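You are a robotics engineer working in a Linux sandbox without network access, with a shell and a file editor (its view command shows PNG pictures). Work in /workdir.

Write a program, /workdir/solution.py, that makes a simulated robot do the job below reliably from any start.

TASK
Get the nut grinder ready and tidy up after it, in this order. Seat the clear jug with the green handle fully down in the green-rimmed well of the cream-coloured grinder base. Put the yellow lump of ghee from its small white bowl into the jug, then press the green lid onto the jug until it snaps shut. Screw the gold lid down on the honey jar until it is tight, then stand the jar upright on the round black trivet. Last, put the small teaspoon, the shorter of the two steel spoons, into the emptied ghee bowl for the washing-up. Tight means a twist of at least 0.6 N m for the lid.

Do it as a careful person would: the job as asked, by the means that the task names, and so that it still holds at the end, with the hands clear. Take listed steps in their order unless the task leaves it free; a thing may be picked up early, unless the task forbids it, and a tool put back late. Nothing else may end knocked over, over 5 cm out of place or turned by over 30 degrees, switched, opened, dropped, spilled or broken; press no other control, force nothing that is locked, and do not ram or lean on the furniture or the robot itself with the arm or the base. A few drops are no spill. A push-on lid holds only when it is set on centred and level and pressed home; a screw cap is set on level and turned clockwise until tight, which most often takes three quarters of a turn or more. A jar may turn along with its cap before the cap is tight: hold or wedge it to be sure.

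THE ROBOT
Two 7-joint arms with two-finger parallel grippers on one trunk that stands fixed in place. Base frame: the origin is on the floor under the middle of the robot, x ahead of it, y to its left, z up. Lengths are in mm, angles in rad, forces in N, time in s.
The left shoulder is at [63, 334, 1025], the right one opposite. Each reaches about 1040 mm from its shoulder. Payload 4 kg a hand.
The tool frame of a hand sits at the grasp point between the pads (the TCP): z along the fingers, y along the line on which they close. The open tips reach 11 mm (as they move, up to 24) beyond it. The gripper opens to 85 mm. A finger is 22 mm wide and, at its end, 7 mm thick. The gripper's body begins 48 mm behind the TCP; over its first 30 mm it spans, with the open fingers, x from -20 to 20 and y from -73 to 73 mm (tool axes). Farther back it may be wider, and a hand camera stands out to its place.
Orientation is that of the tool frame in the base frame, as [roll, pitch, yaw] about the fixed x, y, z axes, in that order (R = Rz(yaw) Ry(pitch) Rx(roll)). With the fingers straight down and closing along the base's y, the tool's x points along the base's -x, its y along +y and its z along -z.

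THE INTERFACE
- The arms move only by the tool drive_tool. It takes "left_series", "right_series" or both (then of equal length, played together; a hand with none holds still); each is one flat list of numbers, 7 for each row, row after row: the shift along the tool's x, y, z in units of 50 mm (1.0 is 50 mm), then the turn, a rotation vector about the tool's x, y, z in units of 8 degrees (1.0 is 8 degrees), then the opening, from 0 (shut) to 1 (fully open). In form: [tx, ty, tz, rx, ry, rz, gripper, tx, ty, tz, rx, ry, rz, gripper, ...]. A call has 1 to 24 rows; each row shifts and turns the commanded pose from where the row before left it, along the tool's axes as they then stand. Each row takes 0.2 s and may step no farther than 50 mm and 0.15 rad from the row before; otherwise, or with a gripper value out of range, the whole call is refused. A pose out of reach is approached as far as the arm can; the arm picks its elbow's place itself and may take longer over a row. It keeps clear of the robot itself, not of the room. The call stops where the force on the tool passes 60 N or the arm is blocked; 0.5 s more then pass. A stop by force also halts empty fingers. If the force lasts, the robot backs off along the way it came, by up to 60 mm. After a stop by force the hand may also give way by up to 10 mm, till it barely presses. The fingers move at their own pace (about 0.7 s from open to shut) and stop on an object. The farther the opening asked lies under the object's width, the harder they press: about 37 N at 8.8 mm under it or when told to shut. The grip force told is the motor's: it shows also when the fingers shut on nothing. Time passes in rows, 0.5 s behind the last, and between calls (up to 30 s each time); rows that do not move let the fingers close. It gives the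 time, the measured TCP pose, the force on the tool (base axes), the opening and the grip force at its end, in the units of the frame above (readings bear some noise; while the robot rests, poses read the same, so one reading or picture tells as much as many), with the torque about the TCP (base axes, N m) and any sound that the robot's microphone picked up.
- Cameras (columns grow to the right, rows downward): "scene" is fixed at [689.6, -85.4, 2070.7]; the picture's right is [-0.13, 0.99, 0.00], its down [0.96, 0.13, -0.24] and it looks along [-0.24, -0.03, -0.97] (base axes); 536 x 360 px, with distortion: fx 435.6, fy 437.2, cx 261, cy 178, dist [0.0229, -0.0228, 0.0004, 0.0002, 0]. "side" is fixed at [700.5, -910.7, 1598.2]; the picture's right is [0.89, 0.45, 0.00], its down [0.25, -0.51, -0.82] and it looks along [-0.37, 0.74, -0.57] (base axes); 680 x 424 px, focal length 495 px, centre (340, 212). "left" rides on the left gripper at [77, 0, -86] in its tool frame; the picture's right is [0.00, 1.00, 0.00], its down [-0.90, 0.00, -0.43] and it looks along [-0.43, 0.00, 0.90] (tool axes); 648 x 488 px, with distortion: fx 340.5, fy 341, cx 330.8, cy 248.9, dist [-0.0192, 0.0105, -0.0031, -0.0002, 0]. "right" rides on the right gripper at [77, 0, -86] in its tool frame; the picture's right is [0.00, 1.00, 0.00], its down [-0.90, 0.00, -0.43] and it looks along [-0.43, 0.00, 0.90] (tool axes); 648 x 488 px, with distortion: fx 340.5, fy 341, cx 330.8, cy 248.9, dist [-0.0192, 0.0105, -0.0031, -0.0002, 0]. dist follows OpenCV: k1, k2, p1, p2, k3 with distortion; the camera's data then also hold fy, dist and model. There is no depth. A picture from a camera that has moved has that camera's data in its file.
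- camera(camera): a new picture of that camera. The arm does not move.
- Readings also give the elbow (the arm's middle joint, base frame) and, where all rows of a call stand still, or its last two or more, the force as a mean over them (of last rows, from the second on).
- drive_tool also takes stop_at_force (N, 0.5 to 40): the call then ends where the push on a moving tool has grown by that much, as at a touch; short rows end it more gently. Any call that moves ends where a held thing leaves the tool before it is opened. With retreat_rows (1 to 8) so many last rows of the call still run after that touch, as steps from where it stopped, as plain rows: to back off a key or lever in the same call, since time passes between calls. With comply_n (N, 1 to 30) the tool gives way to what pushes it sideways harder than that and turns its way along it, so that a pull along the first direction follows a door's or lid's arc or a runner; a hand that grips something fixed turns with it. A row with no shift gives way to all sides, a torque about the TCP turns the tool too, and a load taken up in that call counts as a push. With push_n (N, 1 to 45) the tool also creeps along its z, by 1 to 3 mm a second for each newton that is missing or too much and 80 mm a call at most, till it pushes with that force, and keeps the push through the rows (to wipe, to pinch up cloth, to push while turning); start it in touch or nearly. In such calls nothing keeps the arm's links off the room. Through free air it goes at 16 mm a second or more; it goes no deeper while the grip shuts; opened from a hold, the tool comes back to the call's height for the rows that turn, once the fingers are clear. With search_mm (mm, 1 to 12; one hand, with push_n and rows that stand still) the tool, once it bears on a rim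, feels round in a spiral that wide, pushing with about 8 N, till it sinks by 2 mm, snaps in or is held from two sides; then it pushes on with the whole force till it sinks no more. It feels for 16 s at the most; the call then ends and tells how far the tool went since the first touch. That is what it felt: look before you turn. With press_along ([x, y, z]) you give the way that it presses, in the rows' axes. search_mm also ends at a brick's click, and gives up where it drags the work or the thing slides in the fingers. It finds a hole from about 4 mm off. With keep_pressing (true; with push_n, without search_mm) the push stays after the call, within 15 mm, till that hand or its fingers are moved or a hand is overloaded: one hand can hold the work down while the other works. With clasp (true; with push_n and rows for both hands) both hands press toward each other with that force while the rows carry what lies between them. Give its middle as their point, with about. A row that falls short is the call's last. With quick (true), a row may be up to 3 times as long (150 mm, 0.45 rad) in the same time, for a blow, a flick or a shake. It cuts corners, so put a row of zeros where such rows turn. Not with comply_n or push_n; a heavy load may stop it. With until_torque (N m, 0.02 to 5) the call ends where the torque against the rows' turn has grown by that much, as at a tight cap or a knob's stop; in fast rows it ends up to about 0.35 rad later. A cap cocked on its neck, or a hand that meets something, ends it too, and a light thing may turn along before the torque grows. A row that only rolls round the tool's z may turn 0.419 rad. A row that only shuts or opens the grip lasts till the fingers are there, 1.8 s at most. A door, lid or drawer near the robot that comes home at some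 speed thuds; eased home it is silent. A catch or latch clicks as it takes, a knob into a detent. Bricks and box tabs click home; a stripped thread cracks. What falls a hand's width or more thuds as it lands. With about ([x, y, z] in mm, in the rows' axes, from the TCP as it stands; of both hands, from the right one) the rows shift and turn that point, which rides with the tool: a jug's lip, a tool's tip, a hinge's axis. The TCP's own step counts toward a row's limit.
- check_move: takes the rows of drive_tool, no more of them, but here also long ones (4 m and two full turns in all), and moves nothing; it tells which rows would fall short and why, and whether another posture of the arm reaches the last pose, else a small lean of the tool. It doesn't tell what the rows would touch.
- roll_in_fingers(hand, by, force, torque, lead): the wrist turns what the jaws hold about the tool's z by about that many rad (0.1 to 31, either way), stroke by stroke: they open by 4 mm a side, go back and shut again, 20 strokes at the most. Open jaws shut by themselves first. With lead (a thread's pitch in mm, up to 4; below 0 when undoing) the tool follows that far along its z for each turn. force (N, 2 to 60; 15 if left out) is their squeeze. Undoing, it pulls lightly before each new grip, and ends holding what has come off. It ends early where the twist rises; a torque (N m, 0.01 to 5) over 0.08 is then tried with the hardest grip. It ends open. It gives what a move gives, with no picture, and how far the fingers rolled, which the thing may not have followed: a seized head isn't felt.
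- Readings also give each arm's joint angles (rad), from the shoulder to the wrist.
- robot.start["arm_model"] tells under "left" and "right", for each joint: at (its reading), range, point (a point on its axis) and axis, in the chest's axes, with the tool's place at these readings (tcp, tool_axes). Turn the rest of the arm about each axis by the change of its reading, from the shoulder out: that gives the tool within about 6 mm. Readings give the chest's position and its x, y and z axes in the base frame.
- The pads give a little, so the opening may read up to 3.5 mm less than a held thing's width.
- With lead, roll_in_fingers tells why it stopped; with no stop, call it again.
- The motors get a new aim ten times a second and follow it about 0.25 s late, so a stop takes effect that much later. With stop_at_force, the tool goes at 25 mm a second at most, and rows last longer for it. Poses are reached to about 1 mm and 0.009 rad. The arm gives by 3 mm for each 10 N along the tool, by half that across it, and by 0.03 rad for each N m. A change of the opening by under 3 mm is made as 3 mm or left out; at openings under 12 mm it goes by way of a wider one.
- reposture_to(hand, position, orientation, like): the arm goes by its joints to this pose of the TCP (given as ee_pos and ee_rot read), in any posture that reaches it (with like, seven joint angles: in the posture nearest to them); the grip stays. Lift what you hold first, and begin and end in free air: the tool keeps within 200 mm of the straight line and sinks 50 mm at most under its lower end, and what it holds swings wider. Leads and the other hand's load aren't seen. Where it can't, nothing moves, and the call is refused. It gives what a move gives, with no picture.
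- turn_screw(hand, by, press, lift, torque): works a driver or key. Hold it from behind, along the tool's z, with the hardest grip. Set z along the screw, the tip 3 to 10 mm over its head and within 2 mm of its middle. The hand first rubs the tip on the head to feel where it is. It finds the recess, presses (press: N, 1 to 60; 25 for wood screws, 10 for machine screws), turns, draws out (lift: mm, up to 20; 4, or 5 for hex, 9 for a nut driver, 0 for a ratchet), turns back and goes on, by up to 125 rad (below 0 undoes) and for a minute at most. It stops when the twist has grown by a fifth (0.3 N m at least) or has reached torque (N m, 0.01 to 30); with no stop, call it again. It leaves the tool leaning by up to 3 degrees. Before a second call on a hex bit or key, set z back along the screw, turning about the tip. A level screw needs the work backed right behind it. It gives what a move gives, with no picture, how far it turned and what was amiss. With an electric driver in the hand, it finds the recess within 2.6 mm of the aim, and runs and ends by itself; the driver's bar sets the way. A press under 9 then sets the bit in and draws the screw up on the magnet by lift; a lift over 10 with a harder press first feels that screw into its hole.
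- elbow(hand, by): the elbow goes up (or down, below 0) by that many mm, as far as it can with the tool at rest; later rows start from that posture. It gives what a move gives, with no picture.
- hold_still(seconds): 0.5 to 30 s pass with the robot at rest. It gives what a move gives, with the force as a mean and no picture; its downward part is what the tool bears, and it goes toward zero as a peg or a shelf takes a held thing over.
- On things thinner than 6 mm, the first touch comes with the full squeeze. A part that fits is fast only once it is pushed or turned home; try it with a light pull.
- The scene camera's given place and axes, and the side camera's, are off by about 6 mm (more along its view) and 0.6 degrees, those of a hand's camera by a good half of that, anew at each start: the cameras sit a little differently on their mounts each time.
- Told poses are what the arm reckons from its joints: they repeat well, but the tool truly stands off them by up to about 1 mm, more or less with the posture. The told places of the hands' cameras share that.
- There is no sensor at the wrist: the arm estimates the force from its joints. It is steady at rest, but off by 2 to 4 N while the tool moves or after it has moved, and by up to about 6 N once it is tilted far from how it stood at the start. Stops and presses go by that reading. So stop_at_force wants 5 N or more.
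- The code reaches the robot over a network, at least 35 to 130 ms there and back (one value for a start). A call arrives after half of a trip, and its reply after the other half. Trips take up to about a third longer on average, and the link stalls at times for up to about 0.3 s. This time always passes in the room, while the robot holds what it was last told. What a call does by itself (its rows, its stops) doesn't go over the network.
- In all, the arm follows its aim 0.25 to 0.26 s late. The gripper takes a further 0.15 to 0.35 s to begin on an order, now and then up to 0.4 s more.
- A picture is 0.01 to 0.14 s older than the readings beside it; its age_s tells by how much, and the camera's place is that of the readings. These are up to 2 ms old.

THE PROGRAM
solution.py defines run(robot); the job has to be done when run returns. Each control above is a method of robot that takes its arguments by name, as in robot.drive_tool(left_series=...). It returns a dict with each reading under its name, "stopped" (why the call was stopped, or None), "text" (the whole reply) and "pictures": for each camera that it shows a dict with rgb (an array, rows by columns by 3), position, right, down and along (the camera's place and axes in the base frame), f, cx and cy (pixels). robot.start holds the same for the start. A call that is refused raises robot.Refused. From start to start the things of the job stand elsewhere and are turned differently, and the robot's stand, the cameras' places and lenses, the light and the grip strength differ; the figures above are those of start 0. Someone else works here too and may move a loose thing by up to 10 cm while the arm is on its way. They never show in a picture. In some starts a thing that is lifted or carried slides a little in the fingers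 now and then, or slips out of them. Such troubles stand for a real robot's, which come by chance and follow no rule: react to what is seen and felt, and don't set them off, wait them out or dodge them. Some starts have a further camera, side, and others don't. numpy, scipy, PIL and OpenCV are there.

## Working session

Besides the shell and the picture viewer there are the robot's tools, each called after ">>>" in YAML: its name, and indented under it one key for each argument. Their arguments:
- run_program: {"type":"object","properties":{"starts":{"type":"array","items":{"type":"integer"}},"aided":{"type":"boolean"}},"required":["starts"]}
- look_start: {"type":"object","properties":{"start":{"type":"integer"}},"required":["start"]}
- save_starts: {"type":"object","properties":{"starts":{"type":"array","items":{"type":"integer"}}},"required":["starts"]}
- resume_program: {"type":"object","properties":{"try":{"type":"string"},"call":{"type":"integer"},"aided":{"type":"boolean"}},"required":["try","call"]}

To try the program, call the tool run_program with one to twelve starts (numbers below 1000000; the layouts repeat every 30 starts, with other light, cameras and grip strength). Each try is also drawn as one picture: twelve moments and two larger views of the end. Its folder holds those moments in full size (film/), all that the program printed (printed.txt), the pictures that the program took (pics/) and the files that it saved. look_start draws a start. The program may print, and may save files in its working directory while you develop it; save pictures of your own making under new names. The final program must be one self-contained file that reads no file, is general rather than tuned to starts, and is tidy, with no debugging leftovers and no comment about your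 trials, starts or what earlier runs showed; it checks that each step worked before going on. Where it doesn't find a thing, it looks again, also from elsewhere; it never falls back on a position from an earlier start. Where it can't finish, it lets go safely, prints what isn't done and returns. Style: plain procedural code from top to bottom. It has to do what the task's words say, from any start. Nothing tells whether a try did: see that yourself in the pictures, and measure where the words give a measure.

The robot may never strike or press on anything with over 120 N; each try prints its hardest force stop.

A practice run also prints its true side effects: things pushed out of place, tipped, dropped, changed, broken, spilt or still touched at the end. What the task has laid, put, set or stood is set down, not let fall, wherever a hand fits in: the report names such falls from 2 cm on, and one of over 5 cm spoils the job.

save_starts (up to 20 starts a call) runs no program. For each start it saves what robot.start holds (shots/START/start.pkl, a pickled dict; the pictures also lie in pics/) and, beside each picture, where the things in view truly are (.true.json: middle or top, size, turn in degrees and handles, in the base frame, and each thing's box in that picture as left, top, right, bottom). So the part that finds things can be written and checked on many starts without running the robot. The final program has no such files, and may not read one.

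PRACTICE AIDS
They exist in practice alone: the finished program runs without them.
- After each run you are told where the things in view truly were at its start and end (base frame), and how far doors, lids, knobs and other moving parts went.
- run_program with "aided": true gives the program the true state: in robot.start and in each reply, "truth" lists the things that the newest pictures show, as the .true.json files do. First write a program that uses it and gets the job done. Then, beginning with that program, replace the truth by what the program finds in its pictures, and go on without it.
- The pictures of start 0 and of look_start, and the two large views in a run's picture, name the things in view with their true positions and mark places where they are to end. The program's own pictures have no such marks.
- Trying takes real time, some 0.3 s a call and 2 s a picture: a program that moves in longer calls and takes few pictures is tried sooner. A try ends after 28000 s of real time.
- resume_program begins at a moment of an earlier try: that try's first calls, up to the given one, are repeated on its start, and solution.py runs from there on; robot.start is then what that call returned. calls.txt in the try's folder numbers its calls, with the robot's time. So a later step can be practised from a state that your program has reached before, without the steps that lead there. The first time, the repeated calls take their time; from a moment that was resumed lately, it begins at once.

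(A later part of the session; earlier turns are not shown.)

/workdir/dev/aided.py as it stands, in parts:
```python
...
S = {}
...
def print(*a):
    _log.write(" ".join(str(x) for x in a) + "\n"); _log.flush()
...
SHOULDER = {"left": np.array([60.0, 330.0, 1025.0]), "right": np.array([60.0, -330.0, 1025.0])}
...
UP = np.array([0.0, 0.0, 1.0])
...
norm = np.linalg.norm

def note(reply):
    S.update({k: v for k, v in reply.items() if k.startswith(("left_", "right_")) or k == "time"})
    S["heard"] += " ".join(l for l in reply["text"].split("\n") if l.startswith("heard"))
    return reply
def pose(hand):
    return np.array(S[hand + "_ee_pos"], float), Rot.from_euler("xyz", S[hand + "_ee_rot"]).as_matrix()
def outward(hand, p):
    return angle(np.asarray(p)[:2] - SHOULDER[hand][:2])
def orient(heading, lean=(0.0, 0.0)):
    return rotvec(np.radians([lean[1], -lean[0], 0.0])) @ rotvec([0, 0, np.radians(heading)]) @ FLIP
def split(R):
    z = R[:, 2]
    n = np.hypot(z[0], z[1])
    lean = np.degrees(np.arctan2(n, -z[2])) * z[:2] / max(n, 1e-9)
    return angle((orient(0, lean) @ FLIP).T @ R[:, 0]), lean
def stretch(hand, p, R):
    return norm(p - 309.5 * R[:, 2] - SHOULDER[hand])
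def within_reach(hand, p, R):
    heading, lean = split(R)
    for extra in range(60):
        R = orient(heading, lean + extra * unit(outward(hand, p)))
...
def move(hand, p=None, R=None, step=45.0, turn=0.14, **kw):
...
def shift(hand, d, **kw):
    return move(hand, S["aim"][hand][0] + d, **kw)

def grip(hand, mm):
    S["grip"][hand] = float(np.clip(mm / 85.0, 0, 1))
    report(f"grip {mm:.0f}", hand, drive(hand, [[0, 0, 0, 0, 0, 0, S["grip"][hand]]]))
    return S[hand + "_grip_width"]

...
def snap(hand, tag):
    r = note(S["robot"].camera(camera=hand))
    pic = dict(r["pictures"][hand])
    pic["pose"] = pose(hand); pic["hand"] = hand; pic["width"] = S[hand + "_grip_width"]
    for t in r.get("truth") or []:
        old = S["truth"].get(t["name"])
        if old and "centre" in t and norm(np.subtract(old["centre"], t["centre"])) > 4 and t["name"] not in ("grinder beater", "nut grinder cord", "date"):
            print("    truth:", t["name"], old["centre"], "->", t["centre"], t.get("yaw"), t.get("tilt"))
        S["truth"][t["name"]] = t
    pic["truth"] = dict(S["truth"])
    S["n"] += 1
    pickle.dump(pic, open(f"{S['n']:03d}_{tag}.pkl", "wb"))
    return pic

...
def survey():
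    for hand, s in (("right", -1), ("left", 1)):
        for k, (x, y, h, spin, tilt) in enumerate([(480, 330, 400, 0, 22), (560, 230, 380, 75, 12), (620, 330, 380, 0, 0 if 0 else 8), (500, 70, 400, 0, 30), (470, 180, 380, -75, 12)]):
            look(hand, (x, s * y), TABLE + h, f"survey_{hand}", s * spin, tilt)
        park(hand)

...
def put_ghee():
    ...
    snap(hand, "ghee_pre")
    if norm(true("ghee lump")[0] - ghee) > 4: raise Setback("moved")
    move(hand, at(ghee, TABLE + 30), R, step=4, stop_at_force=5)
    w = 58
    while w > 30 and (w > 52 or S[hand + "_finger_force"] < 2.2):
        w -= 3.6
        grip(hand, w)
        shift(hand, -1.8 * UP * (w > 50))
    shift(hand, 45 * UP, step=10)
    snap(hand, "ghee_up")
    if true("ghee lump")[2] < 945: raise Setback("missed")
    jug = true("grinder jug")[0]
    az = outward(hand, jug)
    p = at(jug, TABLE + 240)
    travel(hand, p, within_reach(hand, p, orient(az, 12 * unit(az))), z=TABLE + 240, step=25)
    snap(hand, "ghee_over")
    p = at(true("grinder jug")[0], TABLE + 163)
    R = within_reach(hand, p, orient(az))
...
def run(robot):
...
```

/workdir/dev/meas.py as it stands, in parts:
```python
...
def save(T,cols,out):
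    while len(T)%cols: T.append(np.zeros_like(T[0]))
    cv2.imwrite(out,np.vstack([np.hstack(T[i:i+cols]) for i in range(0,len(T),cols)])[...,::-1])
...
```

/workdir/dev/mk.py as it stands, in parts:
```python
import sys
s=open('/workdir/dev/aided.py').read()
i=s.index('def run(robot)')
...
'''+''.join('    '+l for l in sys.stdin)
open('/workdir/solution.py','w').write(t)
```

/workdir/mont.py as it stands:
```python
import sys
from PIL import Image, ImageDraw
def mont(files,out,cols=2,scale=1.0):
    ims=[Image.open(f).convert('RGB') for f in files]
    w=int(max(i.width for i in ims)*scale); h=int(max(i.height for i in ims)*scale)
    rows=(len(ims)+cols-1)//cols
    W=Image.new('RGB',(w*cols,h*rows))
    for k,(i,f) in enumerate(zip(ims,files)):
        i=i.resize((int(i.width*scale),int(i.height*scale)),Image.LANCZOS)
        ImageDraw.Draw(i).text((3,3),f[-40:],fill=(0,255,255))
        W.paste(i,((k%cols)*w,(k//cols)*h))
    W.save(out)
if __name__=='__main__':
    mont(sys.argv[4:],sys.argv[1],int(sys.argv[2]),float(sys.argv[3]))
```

>>> resume_program:
  try: "017_start10"
  call: 60
  aided: true

```text
start 10: the program ran to its end; ended at 139 s after 36 calls; force stops 0; side effects: ghee is still touched; picture: runs/018_start10/film.png
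truly, at the start (base frame, mm): grinder jug middle [520.0, -328.0, 955.0], turned 90.0 degrees; grinder well top [430.0, -140.0, 973.0], turned 90.0 degrees; ghee lump middle [534.0, 335.0, 919.0]; honey jar middle [291.0, 32.0, 948.0], turned -75.0 degrees; trivet middle [328.0, 361.0, 909.0], turned -84.0 degrees; teaspoon middle [424.0, -307.0, 907.0], turned 93.0 degrees; ghee bowl middle [535.0, 335.0, 925.0], turned 90.0 degrees; nut grinder plug middle [337.0, -330.0, 978.0], turned 90.0 degrees; nut grinder middle [443.0, -140.0, 944.0], turned 90.0 degrees; nut grinder cord middle [372.0, -278.0, 910.0]; lid middle [410.0, 160.0, 907.0], turned 90.0 degrees; pulse key middle [519.0, -140.0, 931.0], slid to -0.0 (shut 0.0, open 2.0); pumpkin seed bowl middle [540.0, 219.0, 925.0], turned 90.0 degrees; cashew bowl middle [596.0, 118.0, 925.0], turned 90.0 degrees; grinder beater middle [520.0, -348.0, 916.0], turned to 0.0 degrees (shut 0.0, open 360.0); grinder lid middle [570.0, -20.0, 918.0], turned 90.0 degrees
truly, at the end (base frame, mm): grinder jug middle [408.0, -135.0, 1029.0], turned 165.0 degrees; grinder well top [430.0, -140.0, 973.0], turned 90.0 degrees; ghee lump middle [534.0, 335.0, 920.0]; honey jar middle [291.0, 32.0, 948.0], turned -75.0 degrees; trivet middle [328.0, 361.0, 909.0], turned -84.0 degrees; teaspoon middle [424.0, -307.0, 907.0], turned 93.0 degrees; ghee bowl middle [535.0, 335.0, 925.0], turned 90.0 degrees; date middle [629.0, 297.0, 937.0], turned 35.0 degrees; date middle [607.0, 263.0, 941.0], turned 90.0 degrees; pumpkin seed bowl middle [540.0, 219.0, 925.0], turned 90.0 degrees; cardamom bowl middle [636.0, 392.0, 925.0], turned 90.0 degrees; date middle [621.0, 255.0, 923.0], turned 74.0 degrees; date middle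 [643.0, 280.0, 934.0], turned 32.0 degrees; date middle [652.0, 281.0, 915.0], turned 0.0 degrees; date middle [663.0, 302.0, 922.0], turned 11.0 degrees; date middle [624.0, 229.0, 947.0], turned 87.0 degrees
truly, parts that move: pulse key slides from 0 (shut) to 2 (open) mm: -0 at the start, -0 to -0 on the way, -0 at the end; grinder beater turns from 0 (shut) to 360 (open) degrees: 0 at the start, 0 to 0 on the way, -0 at the end
```

```bash
cd /workdir; cat $(ls -d runs/* | tail -1)/log.txt | cut -c1-110; sed -n '/===== put_ghee/,/===== close_jug/p' runs/017_start1/printed.txt | grep -v " r \[" | grep "grip\|SETB\|stopped" | cut -c1-110
```

```text
99.5 move l [534.9, 334.6, 935.7] F[0.0, 2.3, -0.6] w58.1 f0.0 ['stopped in row 14 (left hand): the force on t
100.4 move l [534.0, 334.5, 936.7] F[0.4, 1.5, -1.3] w58.4 f0.0 
       [(58.4, 0.0)]
102.9 grip 54 l [534.1, 334.5, 936.9] F[0.6, 1.5, -1.2] w54.2 f0.3 
       [(54.2, 0.4), (54.2, 0.4), (54.2, 0.4)]
107.2 move l [533.9, 334.5, 935.5] F[0.9, 0.9, 0.4] w54.2 f1.2 
       [(54.2, 0.4)]
109.6 grip 51 l [533.9, 334.5, 935.7] F[0.8, 1.0, 0.2] w52.1 f2.0 
       [(52.1, 1.9), (52.1, 1.9), (52.1, 2.4)]
114.0 move l [534.3, 334.4, 934.1] F[0.4, 1.0, 2.8] w52.1 f2.0 
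       [(52.1, 1.5)]
116.4 grip 48 l [534.2, 334.3, 933.6] F[0.5, 0.9, 2.2] w48.3 f4.6 
       [(47.9, 3.9), (47.9, 3.2), (47.9, 3.2)]
121.2 grip 45 l [534.2, 334.5, 933.6] F[0.5, 1.0, 2.1] w46.5 f4.4 
       [(45.8, 4.2), (45.8, 3.8), (45.8, 4.6)]
125.8 grip 41 l [534.1, 334.5, 934.1] F[0.2, 1.0, 1.3] w42.7 f6.0 
       [(42.7, 4.9), (42.3, 5.2), (42.3, 4.6)]
130.5 grip 38 l [534.2, 334.5, 934.1] F[0.4, 1.0, 2.3] w39.5 f7.0 
       [(39.2, 5.8), (39.2, 6.4), (39.2, 5.7)]
135.2 grip 35 l [534.2, 334.5, 934.2] F[0.4, 1.2, 2.9] w36.4 f7.8 
       [(36.0, 6.7), (36.0, 6.4), (36.0, 6.7)]
86.8 grip 58 l [541.1, 288.2, 1012.4] F[-0.2, 0.5, -0.7] w58.5 f0.0 
91.9 move l [584.4, 284.6, 936.5] F[0.7, 0.5, 0.2] w58.1 f0.1 ['stopped in row 14 (left hand): the force on th
93.4 grip 54 l [583.5, 285.4, 936.4] F[-0.1, 0.5, -0.2] w54.8 f0.1 
96.1 grip 51 l [583.9, 285.4, 935.0] F[-0.8, 0.5, 1.7] w51.1 f2.0 
102.0 move l [564.2, 195.6, 1139.9] F[0.9, -0.1, -0.5] w50.3 f0.0 ['heard: thud', 'stopped in row 4 (left hand
SETBACK stopped in row 4 (left hand): the held thing left the tool; the commanded pose is now the measured one
103.6 grip 60 l [564.1, 195.4, 1139.7] F[0.9, -0.5, -0.4] w60.3 f0.1 
114.0 grip 58 l [551.9, 181.2, 1013.2] F[-0.4, -0.1, -0.5] w57.4 f0.0 
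118.8 move l [593.2, 168.2, 938.7] F[1.0, 1.1, 0.8] w57.4 f0.0 ['stopped in row 14 (left hand): the force on t
120.1 grip 54 l [593.3, 168.3, 938.9] F[1.1, 1.3, 0.7] w54.4 f0.1 
122.2 grip 51 l [593.0, 168.1, 937.7] F[1.4, 1.0, 2.5] w51.4 f1.4 
125.0 grip 47 l [592.5, 168.4, 935.3] F[0.6, 0.1, 3.1] w48.1 f0.3 
125.6 move l [592.5, 168.5, 935.6] F[0.6, 0.0, 2.1] w47.7 f0.7 ['stopped in row 1 (left hand): the held thing 
SETBACK stopped in row 1 (left hand): the held thing left the tool; the commanded pose is now the measured one
127.1 grip 60 l [592.4, 168.4, 937.6] F[-0.4, -0.3, 3.2] w60.3 f0.0 
139.7 grip 58 l [551.5, 181.1, 1012.7] F[-0.7, 0.5, 0.0] w57.7 f0.0 
144.7 move l [593.4, 168.0, 937.4] F[-0.9, 0.8, 1.3] w57.4 f0.1 ['stopped in row 14 (left hand): the force on 
146.0 grip 54 l [593.4, 168.0, 937.7] F[-0.4, 0.7, 0.5] w54.4 f0.2 
148.1 grip 51 l [593.3, 167.9, 936.2] F[-0.4, 0.4, 1.9] w50.7 f0.6 
150.2 grip 47 l [593.2, 167.8, 935.0] F[-0.6, 0.8, 3.5] w48.1 f1.0 
152.5 grip 44 l [593.4, 168.0, 935.0] F[0.0, 0.7, 3.3] w44.0 f4.2 
165.4 grip 55 l [480.1, -190.2, 1062.9] F[0.3, 0.3, 1.1] w55.1 f0.0 
166.8 grip 35 l [480.1, -190.2, 1062.9] F[0.4, 0.2, 1.1] w35.1 f0.1 
```

```bash
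cd /workdir; for s in 1 4 10 11; do echo "--- $s"; grep -h "truth:" runs/017_start$s/printed.txt | awk '{$1="";print}' | sed 's/\.0//g' | cut -c1-80 | grep -v "teaspoon" | tr '\n' ';' | cut -c1-1500; echo; done; for s in 1 11; do sed -n '/^psi/,/===== put_spoon/p' runs/017_start$s/printed.txt | grep "turn\|array\|stopped" | sed 's/array//g;s/np.float64//g;s/ lw.*//' | cut -c1-75 | awk '/turn/{printf "%s:%s ",$2,$4; next}{print}'; done
```

```text
--- 1
 grinder jug [570, -379, 955] -> [570, -379, 981] 89 0; grinder jug [570, -379, 981] -> [459, -185, 1061] 165 0; grinder jug [459, -185, 1061] -> [459, -184, 1029] 165 0; ghee lump [584, 285, 919] -> [583, 286, 961] None None; ghee lump [583, 286, 961] -> [593, 168, 919] None None; ghee lump [593, 168, 919] -> [593, 169, 963] None None; ghee lump [593, 169, 963] -> [482, -193, 1124] None None; ghee lump [482, -193, 1124] -> [471, -220, 1002] None None; grinder lid [620, -71, 918] -> [620, -71, 949] 90 0; grinder lid [620, -71, 949] -> [480, -190, 1118] 84 0; grinder lid [480, -190, 1118] -> [480, -189, 1093] 84 0; lid [461, 110, 907] -> [461, 110, 932] 89 0; lid [461, 110, 932] -> [441, -211, 1151] -44 0; honey jar [496, 27, 948] -> [450, 42, 948] 159 0; lid [441, -210, 1151] -> [450, 43, 1015] -62 0; lid [450, 43, 1016] -> [450, 42, 996] -62 0; honey jar [450, 42, 948] -> [417, 288, 978] 159 0; lid [450, 42, 993] -> [417, 288, 1023] 38 0; honey jar [417, 288, 978] -> [418, 287, 966] 159 0; lid [417, 288, 1023] -> [418, 287, 1011] 38 0;

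--- 4
 grinder jug [620, -329, 955] -> [619, -329, 980] 90 0; grinder jug [619, -329, 980] -> [509, -135, 1061] 165 0; grinder jug [509, -135, 1061] -> [509, -135, 1029] 165 0; ghee lump [634, 335, 919] -> [634, 336, 963] None None; ghee lump [634, 336, 963] -> [534, -143, 1124] None None; ghee lump [534, -143, 1124] -> [554, -111, 1003] None None; grinder lid [670, -20, 918] -> [670, -20, 948] 90 2; grinder lid [670, -20, 948] -> [531, -141, 1117] 85 0; grinder lid [531, -141, 1117] -> [530, -139, 1093] 85 0; lid [510, 160, 907] -> [510, 160, 932] 90 0; lid [510, 160, 932] -> [490, -161, 1150] 18 0; honey jar [433, 63, 948] -> [500, 93, 948] 76 0; lid [490, -160, 1150] -> [500, 93, 1016] 11 0; lid [500, 93, 1016] -> [500, 93, 996] 11 0; honey jar [499, 94, 948] -> [464, 366, 980] 73 0; lid [499, 94, 993] -> [464, 366, 1025] 107 0; honey jar [464, 366, 980] -> [465, 365, 966] 73 0; lid [464, 366, 1025] -> [465, 365, 1011] 106 0;

--- 10
 grinder jug [520, -328, 955] -> [520, -329, 979] 90 0; grinder jug [520, -329, 979] -> [410, -134, 1059] 165 1; grinder jug [410, -134, 1059] -> [408, -135, 1029] 165 0; grinder lid [570, -20, 918] -> [570, -21, 948] 90 0; grinder lid [570, -21, 948] -> [430, -141, 1118] 86 0; grinder lid [430, -141, 1118] -> [430, -141, 1093] 86 0; lid [410, 160, 907] -> [411, 160, 933] 90 1; lid [411, 160, 933] -> [391, -160, 1152] 16 0; honey jar [291, 32, 948] -> [384, 90, 948] -56 0; lid [391, -160, 1152] -> [384, 90, 1016] -15 0; lid [384, 90, 1017] -> [384, 90, 996] -15 0; honey jar [384, 90, 948] -> [328, 361, 981] -56 0; lid [384, 90, 993] -> [328, 361, 1026] 84 0; honey jar [328, 361, 981] -> [328, 361, 966] -56 0; lid [328, 361, 1026] -> [328, 361, 1011] 84 0; ghee lump [534, 340, 920] -> [528, 333, 920] None None;

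--- 11
 grinder jug [570, -279, 955] -> [571, -279, 980] 89 0; grinder jug [571, -279, 980] -> [460, -84, 1060] 164 0; grinder jug [460, -84, 1060] -> [458, -84, 1029] 165 0; ghee lump [584, 385, 919] -> [583, 386, 961] None None; ghee lump [583, 386, 961] -> [483, -92, 1125] None None; ghee lump [483, -92, 1125] -> [480, -90, 1017] None None; grinder lid [620, 29, 918] -> [620, 30, 948] 90 0; grinder lid [620, 30, 948] -> [481, -90, 1118] 87 0; grinder lid [481, -90, 1118] -> [480, -90, 1093] 87 0; lid [460, 210, 907] -> [459, 210, 932] 90 1; lid [459, 210, 932] -> [439, -110, 1151] 8 0; honey jar [400, 96, 948] -> [445, 142, 948] 150 0; lid [439, -110, 1151] -> [444, 143, 1015] -9 0; lid [444, 143, 1015] -> [444, 142, 996] -9 0; honey jar [444, 142, 948] -> [402, 411, 979] 151 0; lid [444, 142, 993] -> [402, 411, 1024] 92 0; honey jar [402, 411, 979] -> [402, 409, 966] 151 0; lid [402, 411, 1024] -> [402, 409, 1011] 92 0;

   (([450.,  43.]), -62.0, (1016.0)) (([450.,  42.]), 159.0, (948.0))
278.2 move r [449.7, 42.6, 1009.6] F[0.0, 1.3, -0.3] w58.5 f27.4 ['stopped 
   (([450.,  42.]), -62.0, (996.0)) (([450.,  42.]), 159.0, (948.0))
8:0.10 16:0.12 24:0.08 32:0.10 40:0.11 48:0.03 56:0.11 64:0.05 70:0.05    (([450.,  42.]), -132.0, (995.0)) (([450.,  42.]), 159.0, (948.0))
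78:0.09 86:0.11 94:0.07 102:0.08 110:0.03 118:0.05 126:0.13 134:0.03 140:0.15    (([450.,  42.]), 157.0, (994.0)) (([450.,  42.]), 159.0, (948.0))
148:0.12 156:0.21 164:0.21 172:0.20 180:0.06 188:0.15 196:0.08 204:0.04 210:0.03    (([450.,  42.]), 88.0, (993.0)) (([450.,  42.]), 159.0, (948.0))
218:0.11 226:0.10 234:0.12 242:0.09 250:0.48 252:0.67 254:0.63 256:0.67 258:0.74 260:0.88 262:0.89 264:0.94    (([450.,  42.]), 38.0, (993.0)) (([450.,  42.]), 159.0, (948.0))
346.0 move l [417.6, 286.9, 965.8] F[-0.7, 2.8, -4.6] w68.8 f27.1 ['stopped
   (([444., 143.]), -9.0, (1015.0)) (([444., 142.]), 150.0, (948.0))
218.7 move r [444.0, 141.3, 1009.9] F[-0.7, -1.5, -0.6] w58.5 f44.4 ['stopp
   (([444., 142.]), -9.0, (996.0)) (([444., 142.]), 151.0, (949.0))
8:0.11 16:0.09 24:0.04 32:0.00 40:0.01 48:0.05 56:0.10 64:0.11 70:0.06    (([444., 141.]), -80.0, (995.0)) (([444., 142.]), 150.0, (948.0))
78:-0.04 86:-0.10 94:-0.13 102:-0.07 110:-0.09 118:-0.05 126:-0.07 134:-0.08 140:-0.01    (([444., 142.]), -151.0, (994.0)) (([444., 142.]), 151.0, (948.0))
148:0.02 156:0.05 164:-0.02 172:0.03 180:-0.03 188:0.07 196:0.05 204:0.06 210:-0.01    (([444., 142.]), 139.0, (993.0)) (([444., 142.]), 151.0, (948.0))
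218:0.08 226:0.12 234:0.11 242:0.19 250:0.49 252:0.65 254:0.72 256:0.74 258:0.86 260:0.90    (([444., 142.]), 93.0, (993.0)) (([444., 142.]), 151.0, (948.0))
283.8 move l [401.9, 409.3, 965.3] F[1.5, -1.2, -8.6] w67.7 f43.6 ['stopped
```

```bash
cd /workdir; cat > pk2.py <<'E'
import pickle,sys,glob
from PIL import Image
from mont import mont
# pk2.py cols scale run:tag[:k] ...
fs=[]
for a in sys.argv[3:]:
    q=a.split(':'); run=glob.glob('/workdir/runs/'+q[0])[0]
    L=sorted(glob.glob(f'{run}/[0-9][0-9][0-9]_{q[1]}.pkl'))
    for f in (L if len(q)<3 else [L[int(q[2])]]):
        n='/tmp/'+run.split('/')[-1]+'_'+f.split('/')[-1][:-4]+'.png'
        Image.fromarray(pickle.load(open(f,'rb'))['rgb']).save(n); fs.append(n)
mont(fs,'/workdir/m0.png',int(sys.argv[1]),float(sys.argv[2]))
E
python pk2.py 4 0.7 017_start10:survey_right 017_start10:survey_left 017_start10:well 017_start10:jug
```

```text
(no output)
```

View /workdir/m0.png

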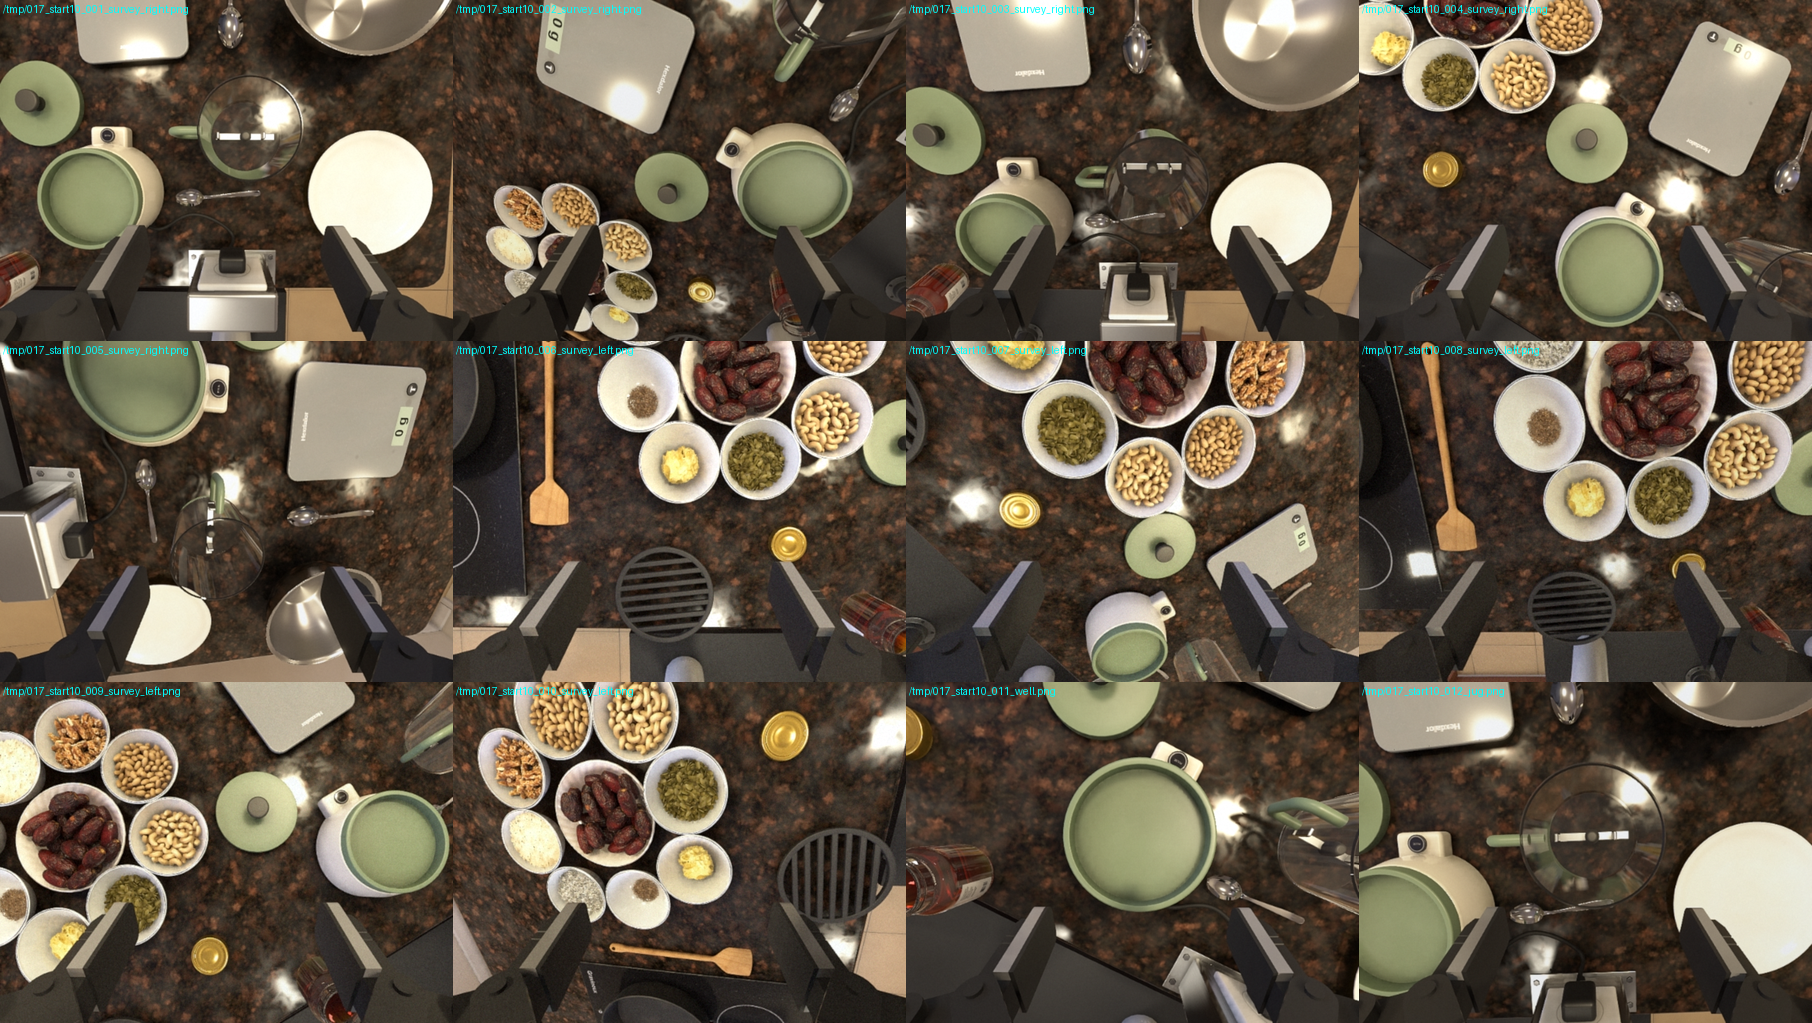

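```bash
cd /workdir; python - <<'E'
s=open('dev/aided.py').read()
a=s.index('def note(reply):'); b=s.index('def pose(hand):')
s=s[:a]+'''def note(reply):
    S.update({k: v for k, v in reply.items() if k.startswith(("left_", "right_")) or k == "time"})
    S["heard"] += " ".join(l for l in reply["text"].split("\\n") if l.startswith("heard"))
    for t in reply.get("truth") or []:
        old = S["truth"].get(t["name"])
        if old and "centre" in t and t["name"] not in ("grinder beater", "nut grinder cord", "date"):
            c, c0 = np.array(t["centre"]), np.array(old["centre"])
            held = [h for h in SHOULDER if S[h + "_finger_force"] > 0.7 and norm(pose(h)[0] - c) < 90]
            if held:
                P, R = pose(held[0]); rel = R.T @ (c - P)
                last = S.setdefault("rel", {}).get(t["name"])
                if last is not None and norm(rel - last) > 2.5: print("    SLID", t["name"], last.round(), rel.round(), t.get("tilt"))
                if last is None or norm(rel - last) > 2.5: S["rel"][t["name"]] = rel
            elif norm(c - c0) > 4:
                S.setdefault("rel", {}).pop(t["name"], 0)
                print("    CHANGE", S["time"], t["name"], c0, "->", c, t.get("yaw"), t.get("tilt"))
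        S["truth"][t["name"]] = t
    return reply
'''+s[b:]
a=s.index('    for t in r.get("truth") or []:\n        old = S["truth"].get(t["name"])\n        if old and "centre" in t and norm'); b=s.index('    pic["truth"] = dict(S["truth"])')
s=s[:a]+s[b:]
s=s.replace('''[(480, 330, 400, 0, 22), (560, 230, 380, 75, 12), (620, 330, 380, 0, 0 if 0 else 8), (500, 70, 400, 0, 30), (470, 180, 380, -75, 12)]''','''[(420, 400, 400, 0, 15), (600, 290, 380, 0, 12), (540, 210, 380, 75, 12), (520, 30, 400, 0, 30), (340, 60, 400, 0, 15), (430, 230, 380, -75, 12)]''')
a=s.index('    w = 58\n'); b=s.index('    shift(hand, 45 * UP, step=10)\n    snap(hand, "ghee_up")')
s=s[:a]+'''    p = S["aim"][hand][0] + UP
    for w in np.arange(54.5, 30, -3.3):
        grip(hand, w)
        p = p - 2 * UP * (w > 49)
        try: move(hand, p, R)
        except Setback: pass
        if w < 49 and S[hand + "_finger_force"] > 2.8: break
'''+s[b:]
open('dev/aided.py','w').write(s)
open('solution.py','w').write(s)
E
```

```text
(no output)
```

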